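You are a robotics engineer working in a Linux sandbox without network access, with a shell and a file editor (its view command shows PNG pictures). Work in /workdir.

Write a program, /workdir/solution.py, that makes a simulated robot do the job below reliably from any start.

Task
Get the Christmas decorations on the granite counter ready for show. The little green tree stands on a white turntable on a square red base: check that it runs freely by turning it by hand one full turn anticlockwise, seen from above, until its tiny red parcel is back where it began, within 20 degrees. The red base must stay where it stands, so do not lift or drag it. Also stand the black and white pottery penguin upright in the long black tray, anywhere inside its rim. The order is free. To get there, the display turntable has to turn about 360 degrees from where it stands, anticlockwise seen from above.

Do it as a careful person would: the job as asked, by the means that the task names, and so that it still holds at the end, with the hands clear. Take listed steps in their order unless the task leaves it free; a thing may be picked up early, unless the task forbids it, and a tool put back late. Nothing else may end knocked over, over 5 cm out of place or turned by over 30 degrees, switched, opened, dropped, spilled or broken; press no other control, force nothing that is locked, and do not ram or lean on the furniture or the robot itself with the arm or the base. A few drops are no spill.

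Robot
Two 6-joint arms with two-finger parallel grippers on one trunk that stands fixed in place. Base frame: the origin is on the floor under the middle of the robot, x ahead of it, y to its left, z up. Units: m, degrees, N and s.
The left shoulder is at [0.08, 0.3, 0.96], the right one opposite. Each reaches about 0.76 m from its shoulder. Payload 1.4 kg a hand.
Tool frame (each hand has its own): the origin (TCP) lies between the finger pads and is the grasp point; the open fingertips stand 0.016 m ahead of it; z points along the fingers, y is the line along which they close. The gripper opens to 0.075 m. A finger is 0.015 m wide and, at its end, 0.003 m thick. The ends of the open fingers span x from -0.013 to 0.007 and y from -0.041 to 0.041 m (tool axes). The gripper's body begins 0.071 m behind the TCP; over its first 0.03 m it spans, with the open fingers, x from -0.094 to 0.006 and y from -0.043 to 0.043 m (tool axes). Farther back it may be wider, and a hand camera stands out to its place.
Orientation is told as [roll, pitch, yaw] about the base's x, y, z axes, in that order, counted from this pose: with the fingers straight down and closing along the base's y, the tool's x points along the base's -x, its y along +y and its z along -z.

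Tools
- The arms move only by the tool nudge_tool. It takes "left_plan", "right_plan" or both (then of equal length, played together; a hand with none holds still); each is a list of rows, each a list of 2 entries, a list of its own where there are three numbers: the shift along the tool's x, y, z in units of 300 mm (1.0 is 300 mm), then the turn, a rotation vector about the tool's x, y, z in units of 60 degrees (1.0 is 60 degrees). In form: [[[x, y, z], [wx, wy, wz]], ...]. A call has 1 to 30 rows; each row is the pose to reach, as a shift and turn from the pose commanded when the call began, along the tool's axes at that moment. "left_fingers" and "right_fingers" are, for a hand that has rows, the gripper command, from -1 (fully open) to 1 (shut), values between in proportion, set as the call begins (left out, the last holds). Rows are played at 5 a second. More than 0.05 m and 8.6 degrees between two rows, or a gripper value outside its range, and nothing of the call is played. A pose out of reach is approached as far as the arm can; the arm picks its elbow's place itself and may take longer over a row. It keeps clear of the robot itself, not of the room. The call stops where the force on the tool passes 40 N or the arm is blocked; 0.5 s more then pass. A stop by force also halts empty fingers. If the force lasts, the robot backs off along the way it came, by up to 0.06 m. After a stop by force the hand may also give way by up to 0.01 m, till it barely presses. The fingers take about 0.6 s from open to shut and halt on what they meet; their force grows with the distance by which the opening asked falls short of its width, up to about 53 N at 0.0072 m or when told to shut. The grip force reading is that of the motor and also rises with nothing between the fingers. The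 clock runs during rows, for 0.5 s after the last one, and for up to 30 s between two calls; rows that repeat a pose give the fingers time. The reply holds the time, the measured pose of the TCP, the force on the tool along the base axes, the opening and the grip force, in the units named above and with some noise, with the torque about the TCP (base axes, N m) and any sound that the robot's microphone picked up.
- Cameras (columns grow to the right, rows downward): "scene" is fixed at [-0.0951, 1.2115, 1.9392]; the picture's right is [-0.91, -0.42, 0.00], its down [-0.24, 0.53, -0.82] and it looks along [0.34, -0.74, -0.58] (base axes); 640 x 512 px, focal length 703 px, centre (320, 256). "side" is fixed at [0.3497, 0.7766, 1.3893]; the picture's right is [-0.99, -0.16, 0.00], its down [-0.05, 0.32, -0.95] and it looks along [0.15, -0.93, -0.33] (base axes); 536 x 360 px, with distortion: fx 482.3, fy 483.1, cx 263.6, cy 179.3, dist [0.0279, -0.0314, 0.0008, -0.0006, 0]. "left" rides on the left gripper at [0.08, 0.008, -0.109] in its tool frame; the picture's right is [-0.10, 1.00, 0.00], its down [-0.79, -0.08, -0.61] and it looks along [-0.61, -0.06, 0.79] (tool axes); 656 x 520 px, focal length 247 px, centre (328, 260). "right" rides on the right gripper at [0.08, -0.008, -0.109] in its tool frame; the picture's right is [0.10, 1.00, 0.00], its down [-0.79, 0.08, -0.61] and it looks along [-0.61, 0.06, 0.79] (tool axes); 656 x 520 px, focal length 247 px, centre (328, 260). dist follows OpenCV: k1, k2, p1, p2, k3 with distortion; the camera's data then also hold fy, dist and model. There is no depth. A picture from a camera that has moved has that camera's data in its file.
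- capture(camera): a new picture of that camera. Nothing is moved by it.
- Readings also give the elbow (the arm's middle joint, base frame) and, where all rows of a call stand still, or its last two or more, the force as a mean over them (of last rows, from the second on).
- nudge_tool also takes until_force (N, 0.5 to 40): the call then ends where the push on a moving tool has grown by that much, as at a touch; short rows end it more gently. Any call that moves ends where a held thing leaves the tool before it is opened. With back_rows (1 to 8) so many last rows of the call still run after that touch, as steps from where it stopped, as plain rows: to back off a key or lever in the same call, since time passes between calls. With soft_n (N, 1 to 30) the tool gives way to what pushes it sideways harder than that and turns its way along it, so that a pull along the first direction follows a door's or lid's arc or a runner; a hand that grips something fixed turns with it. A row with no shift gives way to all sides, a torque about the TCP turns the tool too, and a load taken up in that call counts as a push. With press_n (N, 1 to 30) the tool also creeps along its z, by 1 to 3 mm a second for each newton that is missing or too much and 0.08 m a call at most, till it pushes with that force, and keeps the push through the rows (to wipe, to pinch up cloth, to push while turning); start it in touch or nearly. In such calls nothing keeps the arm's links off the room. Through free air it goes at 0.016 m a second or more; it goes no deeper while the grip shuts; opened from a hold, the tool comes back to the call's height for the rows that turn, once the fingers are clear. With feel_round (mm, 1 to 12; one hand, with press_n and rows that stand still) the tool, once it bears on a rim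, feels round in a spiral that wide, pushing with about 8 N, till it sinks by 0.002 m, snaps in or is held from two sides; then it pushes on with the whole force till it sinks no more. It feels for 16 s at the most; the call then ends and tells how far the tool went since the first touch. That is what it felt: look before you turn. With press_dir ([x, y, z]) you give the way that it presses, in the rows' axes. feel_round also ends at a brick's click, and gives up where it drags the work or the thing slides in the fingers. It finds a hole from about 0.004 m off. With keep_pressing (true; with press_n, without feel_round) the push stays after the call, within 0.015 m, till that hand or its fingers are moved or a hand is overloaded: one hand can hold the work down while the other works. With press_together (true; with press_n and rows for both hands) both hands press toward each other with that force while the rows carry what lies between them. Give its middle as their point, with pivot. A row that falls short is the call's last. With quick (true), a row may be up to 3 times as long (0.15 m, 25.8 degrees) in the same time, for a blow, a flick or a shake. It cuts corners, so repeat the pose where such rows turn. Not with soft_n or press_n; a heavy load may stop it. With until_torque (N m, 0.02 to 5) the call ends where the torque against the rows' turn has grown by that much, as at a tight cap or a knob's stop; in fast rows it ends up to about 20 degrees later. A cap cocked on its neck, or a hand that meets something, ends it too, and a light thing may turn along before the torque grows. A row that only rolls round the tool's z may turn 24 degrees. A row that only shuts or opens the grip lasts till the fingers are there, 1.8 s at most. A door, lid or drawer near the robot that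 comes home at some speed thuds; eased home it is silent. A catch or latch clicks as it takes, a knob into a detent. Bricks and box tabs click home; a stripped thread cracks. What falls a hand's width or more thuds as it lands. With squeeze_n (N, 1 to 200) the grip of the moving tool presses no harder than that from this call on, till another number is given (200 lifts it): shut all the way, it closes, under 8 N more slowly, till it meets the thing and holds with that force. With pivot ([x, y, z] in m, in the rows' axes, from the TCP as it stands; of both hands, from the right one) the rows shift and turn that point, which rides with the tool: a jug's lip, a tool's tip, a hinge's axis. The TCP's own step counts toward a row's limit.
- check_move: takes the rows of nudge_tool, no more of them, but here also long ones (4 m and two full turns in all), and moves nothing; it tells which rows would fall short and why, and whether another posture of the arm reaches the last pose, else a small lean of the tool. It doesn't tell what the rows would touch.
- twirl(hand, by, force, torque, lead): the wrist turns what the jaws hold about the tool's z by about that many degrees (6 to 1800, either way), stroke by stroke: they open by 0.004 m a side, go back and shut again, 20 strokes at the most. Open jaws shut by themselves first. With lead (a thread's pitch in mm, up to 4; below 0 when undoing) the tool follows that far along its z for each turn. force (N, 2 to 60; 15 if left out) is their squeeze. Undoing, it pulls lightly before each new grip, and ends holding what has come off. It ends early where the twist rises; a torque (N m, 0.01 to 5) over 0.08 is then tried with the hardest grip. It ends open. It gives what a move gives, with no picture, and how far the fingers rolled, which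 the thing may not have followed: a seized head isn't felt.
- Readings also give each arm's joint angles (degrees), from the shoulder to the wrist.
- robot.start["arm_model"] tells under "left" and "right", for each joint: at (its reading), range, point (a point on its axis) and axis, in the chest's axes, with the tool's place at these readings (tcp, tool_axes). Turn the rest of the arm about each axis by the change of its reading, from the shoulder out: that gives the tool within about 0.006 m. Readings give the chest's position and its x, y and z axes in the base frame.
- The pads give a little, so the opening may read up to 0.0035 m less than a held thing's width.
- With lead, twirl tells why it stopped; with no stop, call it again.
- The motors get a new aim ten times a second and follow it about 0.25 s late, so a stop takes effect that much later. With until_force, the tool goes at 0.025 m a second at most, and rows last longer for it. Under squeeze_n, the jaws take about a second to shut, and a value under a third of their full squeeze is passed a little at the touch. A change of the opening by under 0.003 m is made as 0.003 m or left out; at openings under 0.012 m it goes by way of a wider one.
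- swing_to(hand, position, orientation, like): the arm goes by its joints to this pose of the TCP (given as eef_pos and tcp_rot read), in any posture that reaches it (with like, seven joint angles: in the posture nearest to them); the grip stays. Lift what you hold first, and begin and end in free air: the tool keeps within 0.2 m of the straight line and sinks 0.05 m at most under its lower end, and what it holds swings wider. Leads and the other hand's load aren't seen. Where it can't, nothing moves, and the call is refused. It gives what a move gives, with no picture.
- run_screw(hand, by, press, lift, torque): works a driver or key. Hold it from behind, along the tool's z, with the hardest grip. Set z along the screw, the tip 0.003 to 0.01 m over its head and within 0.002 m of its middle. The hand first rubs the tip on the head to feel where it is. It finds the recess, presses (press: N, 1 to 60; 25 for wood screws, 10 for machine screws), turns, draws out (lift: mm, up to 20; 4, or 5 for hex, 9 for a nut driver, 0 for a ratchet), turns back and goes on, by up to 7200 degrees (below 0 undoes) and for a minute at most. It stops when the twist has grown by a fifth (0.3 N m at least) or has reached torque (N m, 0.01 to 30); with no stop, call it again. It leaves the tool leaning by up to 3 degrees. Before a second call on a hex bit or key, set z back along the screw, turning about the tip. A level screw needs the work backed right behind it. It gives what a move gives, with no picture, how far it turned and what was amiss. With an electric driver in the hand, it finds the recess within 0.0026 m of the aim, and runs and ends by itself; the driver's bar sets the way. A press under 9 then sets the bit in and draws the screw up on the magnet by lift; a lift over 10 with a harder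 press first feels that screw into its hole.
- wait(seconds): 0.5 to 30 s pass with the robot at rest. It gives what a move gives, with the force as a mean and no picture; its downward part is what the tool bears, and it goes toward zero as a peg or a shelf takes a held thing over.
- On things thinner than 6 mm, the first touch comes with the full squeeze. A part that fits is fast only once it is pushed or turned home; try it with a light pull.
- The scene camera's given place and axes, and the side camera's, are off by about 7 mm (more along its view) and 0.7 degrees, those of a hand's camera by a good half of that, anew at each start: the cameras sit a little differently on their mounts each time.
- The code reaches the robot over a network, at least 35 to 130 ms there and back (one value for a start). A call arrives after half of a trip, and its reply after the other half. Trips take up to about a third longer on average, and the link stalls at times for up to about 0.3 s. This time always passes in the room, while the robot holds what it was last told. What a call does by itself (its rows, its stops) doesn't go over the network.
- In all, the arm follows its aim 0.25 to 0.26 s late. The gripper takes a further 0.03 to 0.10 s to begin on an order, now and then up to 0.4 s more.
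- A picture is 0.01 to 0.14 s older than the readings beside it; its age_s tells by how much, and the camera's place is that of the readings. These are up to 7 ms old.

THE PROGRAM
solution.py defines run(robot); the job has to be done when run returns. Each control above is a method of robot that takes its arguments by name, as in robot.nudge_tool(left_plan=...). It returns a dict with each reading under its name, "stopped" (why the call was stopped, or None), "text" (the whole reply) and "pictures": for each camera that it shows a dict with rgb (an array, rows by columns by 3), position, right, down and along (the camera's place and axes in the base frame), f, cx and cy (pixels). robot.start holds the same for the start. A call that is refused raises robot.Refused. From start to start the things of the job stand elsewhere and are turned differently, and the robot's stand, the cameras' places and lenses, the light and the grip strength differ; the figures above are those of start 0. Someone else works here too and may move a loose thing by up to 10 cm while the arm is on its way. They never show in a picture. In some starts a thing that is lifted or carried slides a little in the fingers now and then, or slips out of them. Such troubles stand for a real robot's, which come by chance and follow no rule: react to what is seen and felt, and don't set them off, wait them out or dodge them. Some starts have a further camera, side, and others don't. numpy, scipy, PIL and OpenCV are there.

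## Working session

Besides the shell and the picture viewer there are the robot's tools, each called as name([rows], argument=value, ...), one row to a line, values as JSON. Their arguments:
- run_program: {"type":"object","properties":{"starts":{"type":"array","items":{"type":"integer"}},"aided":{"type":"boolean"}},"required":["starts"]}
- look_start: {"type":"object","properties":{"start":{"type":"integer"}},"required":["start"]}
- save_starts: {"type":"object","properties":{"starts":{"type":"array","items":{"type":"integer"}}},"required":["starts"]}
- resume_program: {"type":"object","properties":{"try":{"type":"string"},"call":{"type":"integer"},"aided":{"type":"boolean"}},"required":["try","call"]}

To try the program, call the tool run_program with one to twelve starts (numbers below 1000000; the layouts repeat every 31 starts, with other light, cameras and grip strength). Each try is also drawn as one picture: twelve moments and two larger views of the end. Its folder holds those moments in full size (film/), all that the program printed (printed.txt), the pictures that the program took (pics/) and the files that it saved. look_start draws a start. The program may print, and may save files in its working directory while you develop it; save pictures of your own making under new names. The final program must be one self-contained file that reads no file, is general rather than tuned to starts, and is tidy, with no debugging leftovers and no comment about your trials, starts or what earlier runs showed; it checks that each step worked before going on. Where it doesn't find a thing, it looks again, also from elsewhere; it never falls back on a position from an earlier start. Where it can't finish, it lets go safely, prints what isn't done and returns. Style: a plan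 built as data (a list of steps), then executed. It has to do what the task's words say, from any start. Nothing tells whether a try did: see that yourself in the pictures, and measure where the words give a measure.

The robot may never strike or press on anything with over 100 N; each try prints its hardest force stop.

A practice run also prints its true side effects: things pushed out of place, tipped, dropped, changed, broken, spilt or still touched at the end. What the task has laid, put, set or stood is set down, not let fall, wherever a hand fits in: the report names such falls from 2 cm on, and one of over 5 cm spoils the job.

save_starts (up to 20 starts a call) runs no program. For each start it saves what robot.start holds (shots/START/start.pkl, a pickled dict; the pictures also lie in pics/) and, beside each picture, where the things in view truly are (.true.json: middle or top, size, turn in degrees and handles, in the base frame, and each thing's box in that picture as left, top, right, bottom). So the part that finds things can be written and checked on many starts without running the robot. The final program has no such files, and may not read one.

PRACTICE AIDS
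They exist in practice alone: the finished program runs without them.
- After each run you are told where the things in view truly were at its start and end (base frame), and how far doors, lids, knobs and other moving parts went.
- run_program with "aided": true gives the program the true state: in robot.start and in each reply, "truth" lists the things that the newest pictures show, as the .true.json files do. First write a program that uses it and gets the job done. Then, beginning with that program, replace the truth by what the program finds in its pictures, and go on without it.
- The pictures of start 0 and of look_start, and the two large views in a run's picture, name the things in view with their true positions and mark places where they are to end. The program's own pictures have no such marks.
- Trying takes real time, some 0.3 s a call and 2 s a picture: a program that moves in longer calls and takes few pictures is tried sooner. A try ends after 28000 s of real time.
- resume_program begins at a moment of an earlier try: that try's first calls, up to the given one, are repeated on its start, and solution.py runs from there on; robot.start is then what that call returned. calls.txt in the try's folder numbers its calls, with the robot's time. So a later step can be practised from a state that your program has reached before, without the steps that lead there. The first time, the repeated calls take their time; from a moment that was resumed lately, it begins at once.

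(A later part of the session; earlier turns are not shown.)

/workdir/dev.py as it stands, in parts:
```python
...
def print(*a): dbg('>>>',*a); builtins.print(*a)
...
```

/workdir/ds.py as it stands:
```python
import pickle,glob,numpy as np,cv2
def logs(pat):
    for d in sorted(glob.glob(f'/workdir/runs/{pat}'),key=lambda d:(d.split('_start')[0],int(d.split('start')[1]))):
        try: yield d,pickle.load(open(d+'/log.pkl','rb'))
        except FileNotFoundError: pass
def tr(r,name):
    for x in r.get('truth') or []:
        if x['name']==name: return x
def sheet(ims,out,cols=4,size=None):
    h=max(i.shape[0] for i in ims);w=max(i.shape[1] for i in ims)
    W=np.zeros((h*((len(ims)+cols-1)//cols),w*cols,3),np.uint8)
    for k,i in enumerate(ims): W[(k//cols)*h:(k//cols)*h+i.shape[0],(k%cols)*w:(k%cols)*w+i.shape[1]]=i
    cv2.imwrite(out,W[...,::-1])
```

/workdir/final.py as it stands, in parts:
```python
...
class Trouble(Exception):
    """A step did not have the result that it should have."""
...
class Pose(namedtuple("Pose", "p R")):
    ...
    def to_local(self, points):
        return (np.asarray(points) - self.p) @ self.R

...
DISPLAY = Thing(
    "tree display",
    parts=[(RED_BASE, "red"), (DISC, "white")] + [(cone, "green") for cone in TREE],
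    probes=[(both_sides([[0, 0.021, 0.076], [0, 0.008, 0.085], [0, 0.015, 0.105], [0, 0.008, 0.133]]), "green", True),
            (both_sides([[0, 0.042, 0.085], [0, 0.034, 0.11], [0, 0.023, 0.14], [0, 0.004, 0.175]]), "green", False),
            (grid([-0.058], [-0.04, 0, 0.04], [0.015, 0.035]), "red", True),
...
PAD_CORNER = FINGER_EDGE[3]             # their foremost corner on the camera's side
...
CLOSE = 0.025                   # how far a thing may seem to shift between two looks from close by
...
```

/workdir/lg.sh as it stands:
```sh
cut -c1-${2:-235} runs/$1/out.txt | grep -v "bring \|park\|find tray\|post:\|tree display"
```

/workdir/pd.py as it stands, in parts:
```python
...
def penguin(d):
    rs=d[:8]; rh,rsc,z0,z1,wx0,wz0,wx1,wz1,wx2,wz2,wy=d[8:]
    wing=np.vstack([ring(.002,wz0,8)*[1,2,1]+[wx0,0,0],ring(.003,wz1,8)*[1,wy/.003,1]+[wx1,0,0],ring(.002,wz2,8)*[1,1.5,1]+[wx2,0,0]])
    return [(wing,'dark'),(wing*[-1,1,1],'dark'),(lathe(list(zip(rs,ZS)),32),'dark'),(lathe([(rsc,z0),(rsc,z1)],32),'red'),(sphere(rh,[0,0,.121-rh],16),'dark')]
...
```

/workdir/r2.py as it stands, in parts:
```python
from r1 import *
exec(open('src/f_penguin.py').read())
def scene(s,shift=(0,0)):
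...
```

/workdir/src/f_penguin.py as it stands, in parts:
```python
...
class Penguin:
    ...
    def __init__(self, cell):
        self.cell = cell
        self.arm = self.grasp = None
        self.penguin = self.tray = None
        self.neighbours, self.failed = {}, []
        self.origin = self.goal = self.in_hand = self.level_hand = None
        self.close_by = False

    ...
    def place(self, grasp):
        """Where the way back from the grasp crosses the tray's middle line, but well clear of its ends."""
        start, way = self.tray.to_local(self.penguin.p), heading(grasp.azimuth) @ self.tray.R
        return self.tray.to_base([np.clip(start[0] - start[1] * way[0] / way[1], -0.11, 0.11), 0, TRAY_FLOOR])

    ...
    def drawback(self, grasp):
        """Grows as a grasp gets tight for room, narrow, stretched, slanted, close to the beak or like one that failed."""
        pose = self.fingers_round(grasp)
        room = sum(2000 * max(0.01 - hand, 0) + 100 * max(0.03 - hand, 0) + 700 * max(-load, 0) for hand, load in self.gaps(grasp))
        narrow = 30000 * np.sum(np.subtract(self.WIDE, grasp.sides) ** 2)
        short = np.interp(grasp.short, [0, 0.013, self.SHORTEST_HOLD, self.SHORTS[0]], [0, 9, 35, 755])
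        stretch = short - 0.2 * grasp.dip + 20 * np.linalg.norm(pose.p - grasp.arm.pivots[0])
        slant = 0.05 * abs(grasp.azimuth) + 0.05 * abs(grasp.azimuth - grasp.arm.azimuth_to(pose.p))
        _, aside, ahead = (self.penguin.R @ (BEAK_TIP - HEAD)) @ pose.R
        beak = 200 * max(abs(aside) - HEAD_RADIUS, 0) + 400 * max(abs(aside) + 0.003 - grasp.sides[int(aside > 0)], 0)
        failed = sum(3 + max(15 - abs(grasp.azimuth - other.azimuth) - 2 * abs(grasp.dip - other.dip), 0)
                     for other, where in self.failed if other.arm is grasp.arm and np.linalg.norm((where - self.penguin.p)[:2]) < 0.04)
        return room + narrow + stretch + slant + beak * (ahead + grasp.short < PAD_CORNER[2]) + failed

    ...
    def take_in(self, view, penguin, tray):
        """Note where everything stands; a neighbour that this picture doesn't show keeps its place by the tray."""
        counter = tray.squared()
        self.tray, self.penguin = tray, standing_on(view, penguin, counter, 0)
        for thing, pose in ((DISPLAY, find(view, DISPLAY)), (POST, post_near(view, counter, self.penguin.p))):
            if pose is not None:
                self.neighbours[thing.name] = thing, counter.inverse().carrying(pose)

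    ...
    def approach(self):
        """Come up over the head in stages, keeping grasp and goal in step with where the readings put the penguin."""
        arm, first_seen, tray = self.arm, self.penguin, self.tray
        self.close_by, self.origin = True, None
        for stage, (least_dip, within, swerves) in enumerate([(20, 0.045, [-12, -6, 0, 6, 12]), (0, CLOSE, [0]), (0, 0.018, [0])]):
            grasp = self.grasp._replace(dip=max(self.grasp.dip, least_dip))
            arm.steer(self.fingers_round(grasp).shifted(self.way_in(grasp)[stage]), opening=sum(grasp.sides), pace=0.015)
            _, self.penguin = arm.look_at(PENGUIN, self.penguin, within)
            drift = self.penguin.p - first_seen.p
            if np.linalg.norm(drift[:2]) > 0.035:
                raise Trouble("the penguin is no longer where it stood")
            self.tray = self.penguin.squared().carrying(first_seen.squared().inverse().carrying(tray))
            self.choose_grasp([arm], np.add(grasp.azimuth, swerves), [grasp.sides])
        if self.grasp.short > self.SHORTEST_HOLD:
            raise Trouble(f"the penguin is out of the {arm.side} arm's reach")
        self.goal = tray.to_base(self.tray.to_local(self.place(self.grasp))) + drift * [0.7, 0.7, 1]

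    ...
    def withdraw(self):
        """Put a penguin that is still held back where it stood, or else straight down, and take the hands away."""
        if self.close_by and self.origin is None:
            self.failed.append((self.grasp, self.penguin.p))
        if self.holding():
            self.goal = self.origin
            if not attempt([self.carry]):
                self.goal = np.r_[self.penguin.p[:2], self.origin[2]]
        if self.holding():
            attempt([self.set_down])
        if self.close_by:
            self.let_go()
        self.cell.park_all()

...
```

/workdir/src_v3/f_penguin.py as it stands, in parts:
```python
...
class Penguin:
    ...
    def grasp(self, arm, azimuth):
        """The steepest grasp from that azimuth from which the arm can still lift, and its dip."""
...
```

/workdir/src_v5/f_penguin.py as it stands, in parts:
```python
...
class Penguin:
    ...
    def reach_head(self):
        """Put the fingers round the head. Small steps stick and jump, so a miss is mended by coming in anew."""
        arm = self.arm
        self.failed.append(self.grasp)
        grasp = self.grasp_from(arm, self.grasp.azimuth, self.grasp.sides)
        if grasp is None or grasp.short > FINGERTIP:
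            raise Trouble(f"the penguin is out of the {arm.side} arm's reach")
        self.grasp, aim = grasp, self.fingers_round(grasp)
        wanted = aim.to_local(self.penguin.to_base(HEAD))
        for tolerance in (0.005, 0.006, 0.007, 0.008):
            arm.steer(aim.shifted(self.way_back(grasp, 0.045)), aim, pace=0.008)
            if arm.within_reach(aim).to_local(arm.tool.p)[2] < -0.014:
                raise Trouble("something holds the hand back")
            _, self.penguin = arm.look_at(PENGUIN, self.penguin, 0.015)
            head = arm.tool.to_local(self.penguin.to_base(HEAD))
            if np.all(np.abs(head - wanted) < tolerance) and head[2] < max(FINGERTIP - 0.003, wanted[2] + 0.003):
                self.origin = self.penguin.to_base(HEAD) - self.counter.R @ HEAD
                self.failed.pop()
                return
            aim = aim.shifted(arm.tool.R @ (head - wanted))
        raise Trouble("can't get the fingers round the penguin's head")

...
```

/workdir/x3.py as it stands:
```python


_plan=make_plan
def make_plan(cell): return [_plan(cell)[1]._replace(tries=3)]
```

```bash
cd /workdir && sh lg.sh 036_start88 215 | head -24; grep "find tray" runs/036_start88/out.txt | head -4 | cut -c1-150; grep -h " lift\| carry" -A1 runs/036_start{67,7,10,75}/out.txt | cut -c1-190 | grep -v '^--'
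```

```text
    find penguin: [ 0.7609 -0.022   0.9633] tilt 1 q 0.98 l 0.46 yaw -148 head in tool [-214.1   68.   353.9] | true [0.738, -0.011, 0.994] -157.0 0
    GRASP right az 6 dip 1 short 0.022 gaps [ -0. 224.  -3.   8. 250.   3.] sides (0.024, 0.0375) penguin [ 0.7688 -0.0205  0.9624] yaw 209 place [ 0.6089 -0.0373  0.9627] post [-0.046 -0.067 -0.   ]
    find penguin: [ 0.7615 -0.0162  0.9615] tilt 0 q 0.94 l 0.78 yaw -155 head in tool [-107.2  -38.1  311.7] | true [0.738, -0.011, 0.994] -157.0 0
    GRASP right az 18 dip 1 short 0.032 gaps [ -1. 238.  -2.   8. 257.  -5.] sides (0.024, 0.0375) penguin [ 0.7766 -0.0129  0.9542] yaw 203 place [ 0.6099 -0.0671  0.9634] post [-0.007 -0.059  0.001]
#6 t=32.6 approach r at [ 0.6418 -0.0336  1.1334] dip 21 az 18 lag [-3.3  1.   6.5] [ 0.6 -0.5 -0.2] F [-6.5, -2.1, -4.5] w 0.0612 g 0.0 el 31.5 
    find penguin: [ 0.7485 -0.0118  0.9563] tilt 3 q 0.92 l 0.69 yaw -157 head in tool [ 34.3 -11.9 124.2] | true [0.738, -0.011, 0.994] -157.0 0
    GRASP right az 6 dip 7 short 0.016 gaps [  5. 222.   2.   8. 248.   1.] sides (0.024, 0.0375) penguin [ 0.7485 -0.0118  0.9563] yaw 203 place [ 0.5828 -0.0292  0.9519] post [-0.007 -0.059 -0.001]
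#8 t=41.0 approach r at [ 0.6732 -0.0015  1.0951] dip 5 az 6 lag [-1.  -3.6  8.8] [ 0.6 -0.3  0. ] F [-2.0, -2.5, 0.8] w 0.0612 g 0.0 el 55.5 
    follow penguin: [ 0.7341 -0.0044  0.9551] tilt 2 q 0.92 l 0.28 yaw -159 head in tool [ 34.5 -12.1  60.3] | true [0.738, -0.011, 0.994] -157.0 0
>>> Approach: the penguin is no longer where it stood.
#10 t=46.1 withdraw/let_go r at [ 0.6141 -0.0091  1.1495] dip 5 az 6 lag [ 3.7 -0.5 -7.7] [-0.9  0.7  0.3] F [5.5, 3.7, 1.8] w 0.0612 g 0.1 el 66.6 
    find penguin: [ 0.7963 -0.0075  0.9566] tilt 2 q 0.90 l 0.71 yaw -150 head in tool [-223.5   75.9  385. ] | true [0.738, -0.011, 0.994] -157.0 0
    GRASP right az 12 dip 1 short 0.016 gaps [ -2. 234.   0.   8. 257.  -3.] sides (0.024, 0.0375) penguin [ 0.7691 -0.0193  0.9621] yaw 208 place [ 0.6107 -0.053   0.9618] post [-0.007 -0.057  0.001]
    find penguin: [ 0.7601 -0.0166  0.962 ] tilt 1 q 0.96 l 0.88 yaw -153 head in tool [-107.9  -28.8  309.5] | true [0.738, -0.011, 0.994] -157.0 0
    GRASP right az 18 dip 1 short 0.032 gaps [ -1. 238.  -2.   8. 257.  -5.] sides (0.024, 0.0375) penguin [ 0.7778 -0.0123  0.9533] yaw 203 place [ 0.6109 -0.0666  0.9622] post [-0.008 -0.059  0.001]
#17 t=80.8 approach r at [ 0.6439 -0.0328  1.1312] dip 21 az 18 lag [-2.   1.2  5.5] [ 0.5 -0.4 -0.2] F [-7.6, -2.8, -3.6] w 0.0614 g 0.1 el 30.7 
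    find penguin: [ 0.7482 -0.0117  0.9565] tilt 3 q 0.92 l 0.67 yaw -160 head in tool [ 33.1 -11.7 120.6] | true [0.738, -0.011, 0.994] -157.0 0
    GRASP right az 12 dip 10 short 0.016 gaps [ 10. 229.  -3.   8. 253.  -2.] sides (0.024, 0.0375) penguin [ 0.7482 -0.0117  0.9565] yaw 200 place [ 0.5817 -0.0471  0.9513] post [-0.008 -0.059 -0.001]
#19 t=88.7 approach r at [ 0.6681 -0.0096  1.1108] dip 6 az 12 lag [-1.6 -2.7  9.5] [ 0.6 -0.4  0.1] F [1.1, 0.8, 2.3] w 0.0614 g 0.0 el 57.5 
    follow penguin: [ 0.737  -0.0051  0.9554] tilt 3 q 0.94 l 0.42 yaw -158 head in tool [ 47.6 -12.3  70. ] | true [0.738, -0.011, 0.994] -157.0 0
>>> Approach: the penguin is no longer where it stood.
#21 t=93.9 withdraw/let_go r at [ 0.61   -0.0233  1.1657] dip 6 az 12 lag [ 3.7 -0.5 -7. ] [-0.7  0.7 -0. ] F [5.4, 2.5, 2.0] w 0.0614 g 0.1 el 67.5 
    find penguin: [ 0.8056 -0.0054  0.9543] tilt 1 q 0.88 l 0.63 yaw -157 head in tool [-237.3   78.8  391.8] | true [0.738, -0.011, 0.994] -157.0 0
    GRASP right az 6 dip 1 short 0.022 gaps [ -1. 227.  -2.   8. 253.   3.] sides (0.024, 0.0375) penguin [ 0.7698 -0.0191  0.9625] yaw 207 place [ 0.6108 -0.0358  0.9619] post [-0.044 -0.067 -0.001]
    find tray: [ 0.6103 -0.0003  0.9579] tilt 2 q 0.93 l 0.78 | true [0.59, 0.008, 0.945] -89.0 0
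    find tray: [0.6122 0.0086 0.9587] tilt 2 q 0.84 l 0.61 | true [0.59, 0.008, 0.945] -89.0 0
    find tray: [0.6124 0.0005 0.9568] tilt 2 q 0.92 l 0.88 | true [0.59, 0.008, 0.945] -89.0 0
    find tray: [0.6128 0.0079 0.9575] tilt 2 q 0.81 l 0.63 | true [0.59, 0.008, 0.945] -89.0 0
#18 t=61.3 lift/bring_foot l at [ 0.6738 -0.0019  1.0549] dip 21 az -37 lag [ -1.3   1.5 -37.2] [2.  4.7 0.1] F [5.4, -1.9, -2.3] w 0.0459 g 27.7 el 31.0 
    follow penguin: [ 0.6752 -0.007   0.9701] tilt 2 q 0.81 l 0.36 yaw -171 head in tool [-16.8  -0.5  -0.7] | true [0.674, -0.003, 1.033] -171.0 1
#20 t=66.5 carry/bring_foot l at [0.5452 0.0555 1.0511] dip 21 az -36 lag [ -3.2   3.3 -28.9] [1.9 4.3 0.4] F [4.9, -2.5, -1.7] w 0.0456 g 25.9 el 96.9 
    follow penguin: [0.5459 0.051  0.9658] tilt 3 q 0.79 l 0.34 yaw -169 head in tool [-16.6  -0.7   0.3] | true [0.544, 0.055, 1.031] -168.0 1
#16 t=55.4 lift/bring_foot r at [ 0.7164 -0.1646  1.0701] dip 9 az -29 lag [  2.    0.8 -34.7] [-1.7  3.9  0.1] F [5.8, 2.9, -1.1] w 0.041 g 26.4 el 35.2 
    follow penguin: [ 0.7213 -0.1674  0.9666] tilt 0 q 0.67 l 0.55 yaw -98 head in tool [1.8 0.6 6. ] | true [0.715, -0.166, 1.021] -98.0 3
#18 t=59.6 carry/bring_foot r at [ 0.6009 -0.1172  1.0791] dip 8 az -29 lag [  1.3   1.6 -24.6] [-2.4  3.8  0.7] F [6.1, 4.1, 0.1] w 0.041 g 25.9 el 77.2 
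    follow penguin: NONE | true [0.601, -0.12, 1.032] -98.0 2
#18 t=60.2 lift/bring_foot l at [ 0.6715 -0.0027  1.0885] dip 17 az -41 lag [ -0.8   2.3 -29.9] [1.4 4.2 0.1] F [-3.7, 2.0, -3.7] w 0.053 g 28.7 el 30.7 
    follow penguin: [ 0.6754 -0.0021  0.9948] tilt 5 q 0.79 l 0.46 yaw 143 head in tool [-6.6 -5.8 -1.9] | true [0.671, -0.001, 1.04] 141.0 3
#20 t=65.1 carry/bring_foot l at [0.5534 0.0457 1.078 ] dip 17 az -41 lag [ -1.5   2.3 -28.8] [1.9 4.4 0.5] F [5.4, -1.6, 0.1] w 0.053 g 28.7 el 92.3 
    follow penguin: [0.555  0.0479 0.984 ] tilt 5 q 0.70 l 0.19 yaw 145 head in tool [-7.2 -5.6  0.7] | true [0.554, 0.047, 1.031] 141.0 4
#20 t=68.3 lift/bring_foot l at [0.7211 0.0564 1.0741] dip 11 az -0 lag [ -1.    0.2 -32.5] [2.1 4.3 0. ] F [-9.2, 4.3, -5.9] w 0.0413 g 30.0 el 29.7 
    follow penguin: [0.7196 0.0569 0.9673] tilt 1 q 0.74 l 0.48 yaw -88 head in tool [ 5.9 -0.4  1. ] | true [0.714, 0.056, 1.028] -89.0 1
#22 t=72.9 carry/bring_foot l at [0.5887 0.0106 1.0738] dip 10 az -0 lag [  0.4  -0.5 -32. ] [ 3.5  3.9 -0.4] F [5.2, -4.5, -0.8] w 0.0389 g 19.8 el 80.7 
    follow penguin: [0.5902 0.0109 0.9624] tilt 4 q 0.72 l 0.64 yaw -88 head in tool [11.6  0.2 -3. ] | true [0.58, 0.011, 1.022] -89.0 3
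```

```bash
cd /workdir && cat > dr.py <<'EOF'
import re,glob,numpy as np
num=lambda s:np.array([float(x) for x in s.split()])
rows=[]
for f in sorted(glob.glob('runs/0[2-9]*/out.txt')):
    L=open(f).read().split('\n'); last=None
    for i,l in enumerate(L):
        if 'GRASP' in l: last=num(re.search(r'penguin \[(.*?)\]',l).group(1)); li=i
        if re.match(r'#\d+ t=\S+ approach',l) and last is not None and any('survey' in x for x in L[max(i-9,0):i]) and not any(' approach' in x for x in L[max(i-4,0):i]):
            for x in L[i+1:i+3]:
                m=re.search(r'find penguin: \[(.*?)\]',x)
                if m: rows.append((f.split('/')[1],((num(m.group(1))-last)*1000).round())); break
D=np.array([r[1] for r in rows]); n=np.linalg.norm(D,axis=1)
print(len(D),D.mean(0),D.std(0),np.percentile(n,[50,80,90,95]))
for r,k in zip(rows,n):
    if k>24: print(r,round(k))
EOF
python dr.py
```

```text
77 [0.16883117 1.96103896 4.50649351] [13.26787214  8.9405563   7.76041132] [13.92838828 19.15167576 24.53869371 26.25984818]
('020_start6', array([ 87., -16.,   9.])) 89
('028_start21', array([  7., -20., -12.])) 24
('031_start2', array([-7., 16., 18.])) 25
('031_start2', array([-7., 16., 19.])) 26
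('032_start2', array([-7., 16., 18.])) 25
('033_start2', array([-6., 16., 18.])) 25
('036_start88', array([-28.,   1.,   2.])) 28
('036_start88', array([-30.,   1.,   3.])) 30
('036_start88', array([-28.,   0.,   2.])) 28
```

```bash
cd /workdir && python - <<'EOF'
p='src/f_penguin.py'; s=open(p).read()
s=s.replace("""        self.neighbours, self.failed = {}, []
""","""        self.neighbours = {}
        self.spot, self.failed = np.zeros(3), []    # the penguin's place by the tray, and the grasps that failed there
""")
s=s.replace("""        failed = sum(3 + max(15 - abs(grasp.azimuth - other.azimuth) - 2 * abs(grasp.dip - other.dip), 0)
                     for other, where in self.failed if other.arm is grasp.arm and np.linalg.norm((where - self.penguin.p)[:2]) < 0.04)
        return room + narrow + stretch + slant + beak * (ahead + grasp.short < PAD_CORNER[2]) + failed""",
"""        alike = [max(15 - abs(grasp.azimuth - other.azimuth) - 2 * abs(grasp.dip - other.dip), 0)
                 for other in self.failed if other.arm is grasp.arm]
        return room + narrow + stretch + slant + beak * (ahead + grasp.short < PAD_CORNER[2]) + sum(alike) + 6 * len(alike) ** 3""")
s=s.replace("""        for thing, pose in ((DISPLAY,""","""        if np.linalg.norm(counter.to_local(self.penguin.p) - self.spot) > 0.04:
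            self.spot, self.failed = counter.to_local(self.penguin.p), []
        for thing, pose in ((DISPLAY,""")
s=s.replace("""        for stage, (least_dip, within, swerves) in enumerate([(20, 0.045, [-12, -6, 0, 6, 12]), (0, CLOSE, [0]), (0, 0.018, [0])]):
""","""        stages = [(20, 0.055 if self.failed else 0.038, [-12, -6, 0, 6, 12]), (0, CLOSE, [0]), (0, 0.018, [0])]
        for stage, (least_dip, within, swerves) in enumerate(stages):
""")
s=s.replace("""            drift = self.penguin.p - first_seen.p
            if np.linalg.norm(drift[:2]) > 0.035:
                raise Trouble("the penguin is no longer where it stood")
""","")
s=s.replace("self.place(self.grasp))) + drift * [0.7, 0.7, 1]","self.place(self.grasp))) + (self.penguin.p - first_seen.p) * [0.7, 0.7, 1]")
s=s.replace("self.failed.append((self.grasp, self.penguin.p))","self.failed.append(self.grasp)")
open(p,'w').write(s)
EOF
sh mk.sh x3.py; cat > st.py <<'EOF'
import re,glob,numpy as np,sys
num=lambda s:np.array([float(x) for x in s.split()])
R={1:[],2:[],3:[]}
for f in sorted(glob.glob('runs/0[2-9]*/out.txt')):
    L=open(f).read().split('\n'); k=-1; last=None
    for i,l in enumerate(L):
        if 'survey' in l: k=-1
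        if re.match(r'#\d+ t=\S+ (approach|reach_head)',l):
            if not re.match(r'#\d+ t=\S+ (approach|reach_head)',L[i+1]): k+=1
        m=re.search(r'(find|follow) penguin: \[(.*?)\]',l)
        if m and k>=0:
            p=num(m.group(2))
            if k in R and last is not None and not any(w in L[i-1] for w in('grip','lift','carry','set_down','check','withdraw')): R[k].append((np.linalg.norm(p-last)*1000,f.split('/')[1]))
            last=p
for k in R:
    d=sorted(R[k])[::-1]; print(k,len(d),np.percentile([x[0] for x in d],[50,80]).round(),[(round(a),b) for a,b in d[:12]])
EOF
python st.py
```

```text
1 74 [5. 8.] [(90, '020_start26'), (78, '024_start57'), (73, '032_start2'), (71, '030_start26'), (60, '034_start26'), (58, '023_start0'), (25, '033_start2'), (25, '031_start2'), (21, '035_start70'), (16, '036_start88'), (13, '036_start88'), (11, '036_start88')]
2 63 [3. 4.] [(28, '020_start6'), (21, '020_start6'), (10, '035_start70'), (5, '027_start6'), (5, '027_start6'), (5, '034_start26'), (4, '033_start2'), (4, '027_start6'), (4, '023_start6'), (4, '026_start9'), (4, '032_start2'), (4, '033_start2')]
3 51 [2. 3.] [(7, '028_start21'), (7, '024_start41'), (7, '029_start21'), (5, '029_start21'), (4, '035_start70'), (4, '035_start88'), (3, '029_start21'), (3, '028_start21'), (3, '026_start23'), (3, '024_start38'), (3, '024_start60'), (3, '024_start55')]
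```

```bash
cd /workdir && sh lg.sh 035_start70 200 | sed -n '/GRASP/,/grip/p' | cut -c1-200
```

```text
    GRASP right az 0 dip 22 short 0 gaps [ 37. 203.  10.   8. 227.  21.] sides (0.0375, 0.0375) penguin [ 0.6861 -0.0862  0.9509] yaw 51 place [ 0.5484 -0.0865  0.9444] post [ 0.002 -0.077  0.005]
    find penguin: [ 0.7059 -0.0826  0.9451] tilt 4 q 0.96 l 0.90 yaw 40 head in tool [-116.6  -49.8  310.8] | true None None None
    GRASP right az 12 dip 22 short 0 gaps [ 37. 218.  14.   8. 240.  24.] sides (0.0375, 0.0375) penguin [ 0.6898 -0.0857  0.9555] yaw 49 place [ 0.5537 -0.115   0.9487] post [ 0.017 -0.077  0.005]
#57 t=147.2 approach r at [ 0.565  -0.1033  1.0979] dip 17 az 11 lag [-2.1  0.9  6.6] [ 0.4 -0.3  0.2] F [1.4, 1.3, 2.9] w 0.075 g 0.0 el 92.3 
    find penguin: [ 0.6942 -0.0976  0.9458] tilt 4 q 0.87 l 0.59 yaw 21 head in tool [ 12.8 -11.3 134.5] | true None None None
    GRASP right az 0 dip 22 short 0 gaps [ 37. 203.  13.   8. 226.  30.] sides (0.0375, 0.0375) penguin [ 0.6942 -0.0976  0.9458] yaw 21 place [ 0.5568 -0.0976  0.9458] post [ 0.017 -0.077  0.005]
#59 t=155.0 approach r at [ 0.636  -0.0898  1.0779] dip 20 az -1 lag [-1.3 -1.6  4.1] [ 0.3 -0.4  0.2] F [-3.6, -2.1, -1.3] w 0.075 g 0.2 el 65.5 
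    follow penguin: [ 0.6737 -0.0987  0.9427] tilt 7 q 0.75 l 0.79 yaw 16 head in tool [18.3  3.6 52.8] | true None None None
    GRASP right az 0 dip 22 short 0 gaps [ 37. 203.  13.   8. 228.  33.] sides (0.0375, 0.0375) penguin [ 0.6737 -0.0987  0.9427] yaw 16 place [ 0.537  -0.0974  0.9566] post [ 0.017 -0.077  0.007]
#61 t=159.6 approach r at [ 0.6661 -0.0884  1.0775] dip 25 az -3 lag [-1.5  1.6  6.2] [ 0.5 -1.  -0.2] F [0.3, 0.4, 1.3] w 0.075 g 0.0 el 31.0 
    follow penguin: [ 0.6838 -0.0993  0.9421] tilt 5 q 0.81 l 0.77 yaw 31 head in tool [23.7  0.5 32.1] | true None None None
    GRASP right az 0 dip 22 short 0 gaps [ 37. 203.  13.   8. 227.  32.] sides (0.0375, 0.0375) penguin [ 0.6838 -0.0993  0.9421] yaw 31 place [ 0.5466 -0.0988  0.95  ] post [ 0.017 -0.077  0.006]
#63 t=164.8 reach_head r at [ 0.6823 -0.0902  1.0364] dip 23 az -2 lag [-0.2  2.6 -9.3] [-0.4  0.9  0. ] F [7.5, 4.6, 1.7] w 0.075 g 0.1 el 47.0 
    follow penguin: [ 0.6851 -0.0958  0.9433] tilt 4 q 0.76 l 0.71 yaw 50 head in tool [-7.   0.7 -2.6] | true None None None
#65 t=168.2 grip r at [ 0.6815 -0.0908  1.0367] dip 23 az -2 lag [-1.  2. -9.] [-0.4  1.2  0. ] F [5.7, 3.6, 1.6] w 0.0446 g 26.2 el 47.1 
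```

run_program(starts=[88,119,150,181], aided=true)

```text
start 88: the program ran to its end; ended at 86 s after 30 calls; force stops 0; side effects: none; picture: runs/037_start88/film.png
truly, at the start (base frame, m): display turntable middle [0.6, 0.331, 1.014], turned to 0.0 degrees (shut 0.0, open 360.0); pottery penguin middle [0.738, -0.011, 0.994], turned -157.0 degrees; black tray top [0.59, 0.008, 0.938], turned -89.0 degrees; turning tree display middle [0.6, 0.332, 0.959], turned -90.0 degrees; left stocking holder middle [0.295, -0.49, 0.893], turned -90.0 degrees; stocking loop middle [0.26, -0.491, 0.844], turned -91.0 degrees; long black tray middle [0.59, 0.008, 0.945], turned -89.0 degrees; tall cookie tin middle [0.65, 0.577, 1.048], turned -90.0 degrees; left christmas stocking middle [0.262, -0.488, 0.558], its own corners [[0.299, -0.392, 0.457], [0.246, -0.53, 0.342], [0.217, -0.602, 0.735], [0.262, -0.488, 0.821]], 20% lying open; near cupboard left door middle [0.543, 0.448, 0.509], turned to 0.0 degrees (shut 0.0, open 88.0); near cupboard right door middle [0.543, -0.07, 0.509], turned to 0.0 degrees (shut 0.0, open 88.0)
truly, at the end (base frame, m): display turntable middle [0.6, 0.331, 1.014], turned to 0.0 degrees (shut 0.0, open 360.0); pottery penguin middle [0.589, -0.031, 0.998], turned -157.0 degrees; black tray top [0.59, 0.008, 0.938], turned -89.0 degrees; turning tree display middle [0.6, 0.332, 0.959], turned -90.0 degrees; left stocking holder middle [0.295, -0.49, 0.893], turned -90.0 degrees; stocking loop middle [0.26, -0.491, 0.844], turned -91.0 degrees; long black tray middle [0.59, 0.008, 0.945], turned -89.0 degrees; tall cookie tin middle [0.65, 0.577, 1.048], turned -90.0 degrees; near cupboard left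 door middle [0.543, 0.448, 0.509], turned to 0.0 degrees (shut 0.0, open 88.0)
truly, parts that move: display turntable turns from 0 (shut) to 360 (open) degrees: 0 at the start, 0 to 0 on the way, 0 at the end; near cupboard left door turns from 0 (shut) to 88 (open) degrees: 0 at the start, 0 to 0 on the way, 0 at the end; near cupboard right door turns from 0 (shut) to 88 (open) degrees: 0 at the start, 0 to 0 on the way, 0 at the end
The penguin stands in the tray, 3 mm from its middle line.

start 119: the program ran to its end; ended at 205 s after 66 calls; force stops 0; side effects: none; picture: runs/037_start119/film.png
truly, at the start (base frame, m): display turntable middle [0.6, 0.331, 1.014], turned to 0.0 degrees (shut 0.0, open 360.0); pottery penguin middle [0.738, -0.011, 0.994], turned -157.0 degrees; black tray top [0.59, 0.008, 0.938], turned -89.0 degrees; turning tree display middle [0.6, 0.332, 0.959], turned -90.0 degrees; stocking loop middle [0.26, -0.491, 0.844], turned -91.0 degrees; long black tray middle [0.59, 0.008, 0.945], turned -89.0 degrees; tall cookie tin middle [0.65, 0.577, 1.048], turned -90.0 degrees; left christmas stocking middle [0.262, -0.488, 0.558], its own corners [[0.299, -0.392, 0.457], [0.246, -0.53, 0.342], [0.217, -0.602, 0.735], [0.262, -0.488, 0.821]], 20% lying open; near cupboard left door middle [0.543, 0.448, 0.509], turned to 0.0 degrees (shut 0.0, open 88.0); near cupboard right door middle [0.543, -0.07, 0.509], turned to 0.0 degrees (shut 0.0, open 88.0)
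truly, at the end (base frame, m): display turntable middle [0.6, 0.331, 1.014], turned to 0.0 degrees (shut 0.0, open 360.0); pottery penguin middle [0.593, -0.045, 0.998], turned -154.0 degrees; black tray top [0.59, 0.008, 0.938], turned -89.0 degrees; left stocking holder middle [0.295, -0.49, 0.893], turned -90.0 degrees; turning tree display middle [0.6, 0.332, 0.959], turned -90.0 degrees; stocking loop middle [0.26, -0.491, 0.844], turned -91.0 degrees; long black tray middle [0.59, 0.008, 0.945], turned -89.0 degrees
truly, parts that move: display turntable turns from 0 (shut) to 360 (open) degrees: 0 at the start, 0 to 0 on the way, 0 at the end; near cupboard left door turns from 0 (shut) to 88 (open) degrees: 0 at the start, 0 to 0 on the way, 0 at the end; near cupboard right door turns from 0 (shut) to 88 (open) degrees: 0 at the start, 0 to 0 on the way, 0 at the end
Reach head: can't get the fingers round the penguin's head.
Approach: the penguin is no longer where it stood.
The penguin stands in the tray, 3 mm from its middle line.

start 150: the program ran to its end; ended at 94 s after 33 calls; force stops 0; side effects: none; picture: runs/037_start150/film.png
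truly, at the start (base frame, m): display turntable middle [0.6, 0.331, 1.014], turned to 0.0 degrees (shut 0.0, open 360.0); pottery penguin middle [0.738, -0.011, 0.994], turned -157.0 degrees; black tray top [0.59, 0.008, 0.938], turned -89.0 degrees; turning tree display middle [0.6, 0.332, 0.959], turned -90.0 degrees; turning display switch middle [0.595, 0.395, 0.958], slid to 0.0 (shut 0.0, open 0.01); left stocking holder middle [0.295, -0.49, 0.893], turned -90.0 degrees; stocking loop middle [0.26, -0.491, 0.844], turned -91.0 degrees; long black tray middle [0.59, 0.008, 0.945], turned -89.0 degrees; tall cookie tin middle [0.65, 0.577, 1.048], turned -90.0 degrees; left christmas stocking middle [0.262, -0.488, 0.558], its own corners [[0.299, -0.392, 0.457], [0.246, -0.53, 0.342], [0.217, -0.602, 0.735], [0.262, -0.488, 0.821]], 20% lying open; near cupboard left door middle [0.543, 0.448, 0.509], turned to 0.0 degrees (shut 0.0, open 88.0); near cupboard right door middle [0.543, -0.07, 0.509], turned to 0.0 degrees (shut 0.0, open 88.0)
truly, at the end (base frame, m): display turntable middle [0.6, 0.331, 1.014], turned to 0.0 degrees (shut 0.0, open 360.0); pottery penguin middle [0.595, -0.026, 0.998], turned -157.0 degrees; black tray top [0.59, 0.008, 0.938], turned -89.0 degrees; turning tree display middle [0.6, 0.332, 0.959], turned -90.0 degrees; turning display switch middle [0.595, 0.395, 0.958], slid to 0.0 (shut 0.0, open 0.01); left stocking holder middle [0.295, -0.49, 0.893], turned -90.0 degrees; stocking loop middle [0.26, -0.491, 0.844], turned -91.0 degrees; long black tray middle [0.59, 0.008, 0.945], turned -89.0 degrees; tall cookie tin middle [0.65, 0.577, 1.048], turned -90.0 degrees; near cupboard left door middle [0.543, 0.448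, 0.509], turned to 0.0 degrees (shut 0.0, open 88.0)
truly, parts that move: display turntable turns from 0 (shut) to 360 (open) degrees: 0 at the start, 0 to 0 on the way, 0 at the end; turning display switch slides from 0 (shut) to 10 (open) mm: 0 at the start, 0 to 0 on the way, 0 at the end; near cupboard left door turns from 0 (shut) to 88 (open) degrees: 0 at the start, 0 to 0 on the way, 0 at the end; near cupboard right door turns from 0 (shut) to 88 (open) degrees: 0 at the start, 0 to 0 on the way, 0 at the end
The penguin stands in the tray, 5 mm from its middle line.

start 181: the program ran to its end; ended at 159 s after 51 calls; force stops 0; side effects: none; picture: runs/037_start181/film.png
truly, at the start (base frame, m): display turntable middle [0.6, 0.331, 1.014], turned to 0.0 degrees (shut 0.0, open 360.0); pottery penguin middle [0.738, -0.011, 0.994], turned -157.0 degrees; black tray top [0.59, 0.008, 0.938], turned -89.0 degrees; turning tree display middle [0.6, 0.332, 0.959], turned -90.0 degrees; turning display switch middle [0.595, 0.395, 0.958], slid to 0.0 (shut 0.0, open 0.01); left stocking holder middle [0.295, -0.49, 0.893], turned -90.0 degrees; stocking loop middle [0.26, -0.491, 0.844], turned -91.0 degrees; long black tray middle [0.59, 0.008, 0.945], turned -89.0 degrees; tall cookie tin middle [0.65, 0.577, 1.048], turned -90.0 degrees; left christmas stocking middle [0.262, -0.488, 0.558], its own corners [[0.299, -0.392, 0.457], [0.246, -0.53, 0.342], [0.217, -0.602, 0.735], [0.262, -0.488, 0.821]], 20% lying open; near cupboard left door middle [0.543, 0.448, 0.509], turned to 0.0 degrees (shut 0.0, open 88.0); near cupboard right door middle [0.543, -0.07, 0.509], turned to 0.0 degrees (shut 0.0, open 88.0)
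truly, at the end (base frame, m): display turntable middle [0.6, 0.331, 1.014], turned to 0.0 degrees (shut 0.0, open 360.0); pottery penguin middle [0.593, 0.068, 0.998], turned -157.0 degrees; black tray top [0.59, 0.008, 0.938], turned -89.0 degrees; left stocking holder middle [0.295, -0.49, 0.893], turned -90.0 degrees; turning tree display middle [0.6, 0.332, 0.959], turned -90.0 degrees; turning display switch middle [0.595, 0.395, 0.958], slid to 0.0 (shut 0.0, open 0.01); stocking loop middle [0.26, -0.491, 0.844], turned -91.0 degrees; long black tray middle [0.59, 0.008, 0.945], turned -89.0 degrees
truly, parts that move: display turntable turns from 0 (shut) to 360 (open) degrees: 0 at the start, 0 to 0 on the way, 0 at the end; turning display switch slides from 0 (shut) to 10 (open) mm: 0 at the start, 0 to 0 on the way, 0 at the end; near cupboard left door turns from 0 (shut) to 88 (open) degrees: 0 at the start, 0 to 0 on the way, 0 at the end; near cupboard right door turns from 0 (shut) to 88 (open) degrees: 0 at the start, 0 to 0 on the way, 0 at the end
Reach head: something holds the hand back.
The penguin stands in the tray, 7 mm from its middle line.
```

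```bash
cd /workdir && sh lg.sh 037_start119 205 | sed -n '/GRASP/,/grip/p' | grep -v "^    find penguin.*head in tool \[ *-[0-9][0-9][0-9]" | sed 's/ | true.*//; s/ place.*post/ post/' | head -44;echo; sh lg.sh 037_start181 205 | sed -n '/GRASP/,/>>>/p' | sed 's/ | true.*//; s/ place.*post/ post/'| head -18
```

```text
    GRASP left az -24 dip 1 short 0.022 gaps [ -2. 131.  10.   8. 179.  16.] sides (0.0375, 0.0375) penguin [ 0.7674 -0.0211  0.963 ] yaw 207 post [-0.003 -0.055 -0.   ]
    find penguin: [ 0.7429 -0.0043  0.9056] tilt 5 q 0.89 l 0.73 yaw -156 head in tool [-67.    4.4 342.9]
    GRASP left az -36 dip 13 short 0.01 gaps [ 10.  96.   2.   8. 149.  22.] sides (0.0375, 0.0375) penguin [ 0.7313 -0.0021  0.9154] yaw 201 post [-0.01  -0.053 -0.002]
#8 t=38.1 approach l at [0.6309 0.0638 1.0721] dip 21 az -35 lag [-1.8  0.1  6.4] [-0.1 -0.3  0.5] F [0.2, -1.6, 1.4] w 0.0746 g 0.1 el 66.9 
    find penguin: [ 0.7471 -0.0076  0.9164] tilt 3 q 0.87 l 0.64 yaw -157 head in tool [  0.4   6.9 152.1]
    GRASP left az -30 dip 7 short 0.022 gaps [ 13. 125.   8.   8. 169.  19.] sides (0.0375, 0.0375) penguin [ 0.7471 -0.0076  0.9164] yaw 203 post [-0.01  -0.053 -0.001]
#10 t=44.6 approach l at [0.691  0.0224 1.0661] dip 10 az -29 lag [-1.7  2.9  2.7] [ 0.6  0.2 -0. ] F [-6.8, 2.4, -1.1] w 0.0746 g 0.1 el 56.4 
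    follow penguin: [ 0.7487 -0.0089  0.9199] tilt 3 q 0.86 l 0.45 yaw -157 head in tool [32.5 -1.9 76.6]
    GRASP left az -30 dip 7 short 0.022 gaps [ 13. 125.   8.   8. 170.  18.] sides (0.0375, 0.0375) penguin [ 0.7487 -0.0089  0.9199] yaw 203 post [-0.01  -0.053 -0.001]
#12 t=48.5 approach l at [0.7205 0.0029 1.071 ] dip 9 az -30 lag [ 0.3  2.5 12.5] [-0.3 -1.  -0.1] F [3.9, -2.1, 2.5] w 0.0746 g 0.0 el 28.0 
    follow penguin: [ 0.7502 -0.009   0.9223] tilt 2 q 0.86 l 0.38 yaw -157 head in tool [41.9  1.  42.3]
    GRASP left az -30 dip 7 short 0.022 gaps [ 13. 125.   8.   8. 170.  18.] sides (0.0375, 0.0375) penguin [ 0.7502 -0.009   0.9223] yaw 203 post [-0.01  -0.053 -0.001]
#14 t=52.8 reach_head l at [ 0.7343 -0.0018  1.0347] dip 8 az -30 lag [-0.7  0.9  6.2] [-0.1 -0.1  0.2] F [-3.6, 2.1, 0.8] w 0.0746 g 0.0 el 28.9 
    follow penguin: [ 0.7518 -0.0092  0.9234] tilt 4 q 0.77 l 0.92 yaw -157 head in tool [ 7.  -0.7 25.7]
#16 t=57.5 reach_head l at [ 0.7328 -0.0014  1.0206] dip 10 az -30 lag [-0.8  1.5  8. ] [-0.1 -0.2  0.2] F [-2.6, 1.3, 1.0] w 0.0746 g 0.0 el 31.8 
    follow penguin: [ 0.7497 -0.0093  0.9231] tilt 4 q 0.77 l 0.88 yaw -158 head in tool [-7.3 -0.8 24.4]
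#18 t=63.4 reach_head l at [ 0.7326 -0.0031  1.0337] dip 9 az -30 lag [1.3 0.2 4.9] [ 0.  -0.1  0.1] F [2.5, -1.0, 1.4] w 0.0746 g 0.1 el 27.0 
    follow penguin: [ 0.7513 -0.0094  0.9237] tilt 4 q 0.80 l 0.92 yaw -158 head in tool [ 5.3  1.1 26.4]
#20 t=68.5 reach_head l at [ 0.7283 -0.0017  1.027 ] dip 10 az -30 lag [-2.1  0.4  5.2] [0.1 0.1 0.1] F [-5.6, 2.0, -0.6] w 0.0746 g 0.1 el 33.5 
    follow penguin: [ 0.7492 -0.0092  0.9228] tilt 4 q 0.79 l 0.94 yaw -158 head in tool [-1.4  1.5 28.6]
>>> Reach head: can't get the fingers round the penguin's head.
#22 t=74.0 withdraw/let_go l at [0.6763 0.0284 1.0782] dip 11 az -30 lag [  1.5  -1.7 -11.6] [0.3 1.1 0.1] F [5.8, -3.2, 1.2] w 0.0746 g 0.1 el 60.7 
    GRASP right az 12 dip 4 short 0.016 gaps [  6. 234.  -1.   8. 255.  -2.] sides (0.024, 0.0375) penguin [ 0.7663 -0.0212  0.9643] yaw 207 post [-0.002 -0.055 -0.001]
    GRASP right az 12 dip 4 short 0.013 gaps [  3. 232.   2.   8. 259.  -0.] sides (0.024, 0.0375) penguin [ 0.7404 -0.0246  0.9684] yaw 204 post [-0.001 -0.049  0.005]
#29 t=105.7 approach r at [ 0.6204 -0.0188  1.1355] dip 21 az 10 lag [-2.1  1.3  3.3] [ 0.6 -0.1  0.1] F [-11.3, -6.2, -7.1] w 0.0617 g 0.0 el 32.9 
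    find penguin: [ 0.7485 -0.0121  0.9567] tilt 3 q 0.92 l 0.67 yaw -158 head in tool [ 30.  -14.4 141.9]
    GRASP right az 6 dip 7 short 0.013 gaps [ 11. 226.   4.   8. 250.   2.] sides (0.024, 0.0375) penguin [ 0.7485 -0.0121  0.9567] yaw 202 post [-0.001 -0.049  0.   ]
#31 t=113.9 approach r at [ 0.6759 -0.0006  1.0901] dip 5 az 6 lag [-1.  -1.4  7.1] [ 0.2 -0.2  0.2] F [-2.9, -3.2, 0.0] w 0.0617 g 0.0 el 55.5 
    follow penguin: [ 0.7293 -0.0066  0.9568] tilt 10 q 0.56 l 0.25 yaw -162 head in tool [ 31.1 -15.9  38.6]
>>> Approach: the penguin is no longer where it stood.
#33 t=119.1 withdraw/let_go r at [ 0.6161 -0.0076  1.1437] dip 5 az 6 lag [ 3.   0.1 -8.5] [-0.8  0.8 -0. ] F [5.8, 2.5, 1.8] w 0.0617 g 0.1 el 67.2 
    GRASP right az 12 dip 4 short 0.016 gaps [  5. 235.  -1.   8. 256.  -3.] sides (0.024, 0.0375) penguin [ 0.7668 -0.0218  0.9644] yaw 206 post [-0.004 -0.055  0.   ]
    GRASP right az 12 dip 1 short 0.022 gaps [ -2. 230.   1.   8. 253.  -1.] sides (0.024, 0.0375) penguin [ 0.7635 -0.0164  0.9595] yaw 204 post [-0.005 -0.056  0.002]
#40 t=147.3 approach r at [ 0.6319 -0.019   1.1297] dip 21 az 12 lag [-3.8  3.7  3.1] [ 0.5 -0.   0.4] F [-6.7, -4.0, -3.1] w 0.0619 g 0.1 el 32.3 
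    find penguin: [ 0.7453 -0.0132  0.9574] tilt 2 q 0.90 l 0.65 yaw -159 head in tool [ 29.1 -16.  126.4]
    GRASP right az 12 dip 10 short 0.013 gaps [ 11. 230.  -1.   8. 252.  -2.] sides (0.024, 0.0375) penguin [ 0.7453 -0.0132  0.9574] yaw 201 post [-0.005 -0.056  0.   ]
#42 t=153.6 approach r at [ 0.6695 -0.0102  1.1102] dip 7 az 12 lag [-2.9  0.4  8. ] [ 0.2 -0.1 -0. ] F [-0.4, 0.5, 1.3] w 0.0619 g 0.0 el 55.9 
    follow penguin: [ 0.7396 -0.0084  0.9557] tilt 3 q 0.93 l 0.40 yaw -159 head in tool [ 46.  -14.3  69.7]
    GRASP right az 12 dip 13 short 0.013 gaps [ 16. 230.  -0.   8. 250.  -0.] sides (0.024, 0.0375) penguin [ 0.7396 -0.0084  0.9557] yaw 201 post [-0.005 -0.056 -0.001]
#44 t=157.5 approach r at [ 0.6987 -0.0026  1.0961] dip 10 az 12 lag [-2.   0.9  7.2] [-0.1 -1.1 -0. ] F [-7.7, -2.9, -2.4] w 0.0619 g 0.1 el 32.0 
    follow penguin: [ 0.7399 -0.0058  0.955 ] tilt 3 q 0.89 l 0.50 yaw -159 head in tool [ 34.  -14.3  40.1]
    GRASP right az 12 dip 13 short 0.013 gaps [ 16. 230.  -0.   8. 250.  -1.] sides (0.024, 0.0375) penguin [ 0.7399 -0.0058  0.955 ] yaw 201 post [-0.005 -0.056 -0.001]
#46 t=161.2 reach_head r at [ 0.7178 -0.0015  1.0671] dip 8 az 13 lag [-4.2  2.6 11.7] [ 0.5 -0.8  0.4] F [-8.9, -3.4, -0.4] w 0.0619 g 0.1 el 31.7 
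    follow penguin: [ 0.7345 -0.0087  0.9523] tilt 3 q 0.69 l 0.34 yaw -158 head in tool [12.4 -9.8 11.2]

    GRASP right az 12 dip 1 short 0.013 gaps [ -5. 235.   8. 254.] sides (0.0375, 0.0375) penguin [ 0.7665 -0.0195  0.9624] yaw 210 post None
    find penguin: [ 0.761  -0.0156  0.9617] tilt 1 q 0.91 l 0.87 yaw -154 head in tool [-111.1  -29.3  311.7]
    GRASP right az 12 dip 4 short 0.013 gaps [  3. 237.   8. 259.] sides (0.029, 0.0375) penguin [ 0.7383 -0.0252  0.9681] yaw 203 post None
#6 t=30.6 approach r at [ 0.6214 -0.0246  1.1392] dip 21 az 11 lag [-2.3  3.4  5.7] [ 0.7 -0.3  0.5] F [1.3, 1.8, 2.0] w 0.067 g 0.1 el 31.1 
    find penguin: [ 0.749  -0.0126  0.9573] tilt 3 q 0.95 l 0.82 yaw -157 head in tool [ 31.3 -10.1 144.2]
    GRASP right az 6 dip 7 short 0.013 gaps [ 11. 231.   8. 250.] sides (0.029, 0.0375) penguin [ 0.749  -0.0126  0.9573] yaw 203 post None
#8 t=39.2 approach r at [ 0.6786 -0.008   1.0908] dip 5 az 6 lag [-1.2  0.1  6.6] [ 0.5 -0.5  0.1] F [0.7, 0.1, 0.6] w 0.067 g 0.1 el 56.1 
    follow penguin: [ 0.7358 -0.0059  0.9553] tilt 3 q 0.92 l 0.28 yaw -158 head in tool [30.2 -6.7 56. ]
    GRASP right az 6 dip 10 short 0.013 gaps [ 16. 231.   8. 249.] sides (0.029, 0.0375) penguin [ 0.7358 -0.0059  0.9553] yaw 202 post None
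#10 t=43.1 approach r at [ 0.7011 -0.0065  1.0984] dip 8 az 6 lag [-2.2 -0.3  8.1] [-0.1 -0.9 -0.2] F [-8.2, -4.3, -3.1] w 0.067 g 0.2 el 31.4 
    follow penguin: [ 0.7384 -0.0063  0.9548] tilt 3 q 0.94 l 0.33 yaw -159 head in tool [38.1 -7.5 37.9]
    GRASP right az 6 dip 10 short 0.013 gaps [ 16. 231.   8. 249.] sides (0.029, 0.0375) penguin [ 0.7384 -0.0063  0.9548] yaw 201 post None
#12 t=47.0 reach_head r at [ 0.717  -0.0003  1.0597] dip 7 az 7 lag [-4.7  5.8 14.9] [ 0.8 -1.   0.9] F [-5.4, -3.1, 0.5] w 0.0667 g 0.0 el 32.7 
    follow penguin: [ 0.736  -0.0063  0.9531] tilt 4 q 0.86 l 0.51 yaw -159 head in tool [  4.2 -10.8  12.1]
#14 t=52.6 reach_head r at [ 0.7144 -0.0019  1.0542] dip 7 az 8 lag [-5.8 10.9 11.8] [ 1.  -0.9  1.6] F [-5.6, -1.0, 0.7] w 0.0667 g 0.0 el 39.2 
    follow penguin: [ 0.7364 -0.007   0.9532] tilt 5 q 0.88 l 0.47 yaw -159 head in tool [ -1.6 -10.8  13.5]
#16 t=58.0 reach_head r at [ 0.713  -0.0035  1.0787] dip 5 az 9 lag [-6.1 16.8 17.4] [ 1.8 -1.7  2.5] F [2.1, 4.0, 3.5] w 0.0667 g 0.1 el 39.1 
>>> Reach head: something holds the hand back.
```

```bash
cd /workdir && grep -c "post None" runs/0[23]*/out.txt | grep -v ":0"; grep "post:" runs/037_start181/out.txt | cut -c1-150; ls runs/037_start181/pics | head -8; cat w4.py; cat off.py
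```

```text
runs/024_start48/out.txt:2
runs/024_start55/out.txt:1
runs/024_start60/out.txt:2
runs/026_start23/out.txt:12
runs/026_start9/out.txt:12
runs/035_start75/out.txt:1
runs/035_start79/out.txt:5
runs/036_start16/out.txt:1
runs/036_start75/out.txt:1
runs/037_start181/out.txt:5
    follow shelves' post: NONE | true None None None
    follow shelves' post: NONE | true None None None
    follow shelves' post: [ 0.763  -0.0761  0.9633] tilt 2 q 1.00 l 0.41 | true None None None
    follow shelves' post: [ 0.7218 -0.0557  0.9137] tilt 3 q 0.99 l 0.82 | true None None None
000_left.json
000_left.png
000_right.json
000_right.png
000_scene.json
000_scene.png
000_side.json
000_side.png
from off import *
import pickle
d='runs/028_start21/'
st=pickle.load(open(d+'start.pkl','rb')); cal=cals(st); L=pickle.load(open(d+'log.pkl','rb'))
ims=[]
for step,h,r,n in L:
    if 'survey' in step:
        v=mkview(r,h,cal[h]); c=[t for t in r['truth'] if t['name']=='pottery penguin'][0]
        g=Pose(np.r_[c['centre'][:2],.95]+[.01,0.005,0],yaw(c['yaw']-90))
        s=max((fit(v,PENGUIN,g.shifted(np.array([0,a,b])),(16,12,9,6,4,3,2)) for a in(-.02,0,.02) for b in (-.02,0,.02)),key=lambda s:s.quality)
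        p=s.pose; ray=p.to_base(PENGUIN.anchor)-v.camera.p; fr=facing(ray[None],p.R[:,2])
        parts=[round(float(likeness(v,PENGUIN._replace(probes=[pr]),p.p[None],fr)[0]),2) for pr in PENGUIN.probes]
        print(n,p.p,round(s.quality,2),parts,len(candidates(v,PENGUIN,UP,np.inf)),find(v,PENGUIN) is not None)
        ims.append(draw(v,[(PENGUIN,p)],250,pad=12)); 
        ims[-1]=np.vstack([ims[-1],draw(type('V',(),dict(rgb=v.rgb,project=v.project,camera=v.camera,size=v.size,pick=v.pick,shows=v.shows))(),[],250) ]) if 0 else ims[-1]
ims+= [ims[0]*0]*(-len(ims)%5)
cv2.imwrite('pics/w4.png',np.vstack([np.hstack(ims[i:i+5]) for i in range(0,len(ims),5)])[...,::-1])
import sys,time
from ds import *
exec(''.join(open(f'/workdir/src/{n}.py').read() for n in('a_geometry','b_things','c_vision')))
np.set_printoptions(precision=4,suppress=True,linewidth=170)
def toolpose(r,h): return Pose(np.array(r[h+'_eef_pos']),tool_axes(r[h+'_tcp_rot']))
def cals(st): return {h:calibrate(st['pictures'][h],toolpose(st,h),st[h+'_width']) for h in('left','right')}
def mkview(r,h,cal):
    T=toolpose(r,h); w=r[h+'_width']; f=FINGER+[0,w/2,0]
    v=View(r['pictures'][h],Pose(T.to_base(cal.p),T.R@cal.R),[T.to_base(s) for s in(f,f*[1,-1,1],GRIPPER_BODY)]); v.tool=T; return v
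def draw(v,items,size=400,pad=25,full=False):
    U=[v.project(p.to_base(s)) for th,p in items if p is not None for _,s,_ in outline(v,th,p)]
    U=np.vstack(U) if U else np.array([[0,0],[656,520.]])
    c=(U.min(0)+U.max(0))/2; h=(U.max(0)-U.min(0)).max()/2+pad
    if full: c=np.array([328,260]);h=328
    k=size/2/h
    im=cv2.warpAffine(v.rgb,np.array([[k,0,size/2-k*c[0]],[0,k,size/2-k*c[1]]]),(size,size),flags=cv2.INTER_LINEAR)
    im=(255*(np.clip(im,0,255)/255)**.7).astype(np.uint8)
    for u in U: cv2.circle(im,tuple(np.round((u-c)*k+size/2).astype(int)),1 if k>1.5 else 0,(0,255,255),-1)
    return np.ascontiguousarray(im[::-1,::-1])
NAMES={'tree display':'turning tree display','penguin':'pottery penguin','tray':'long black tray'}
```

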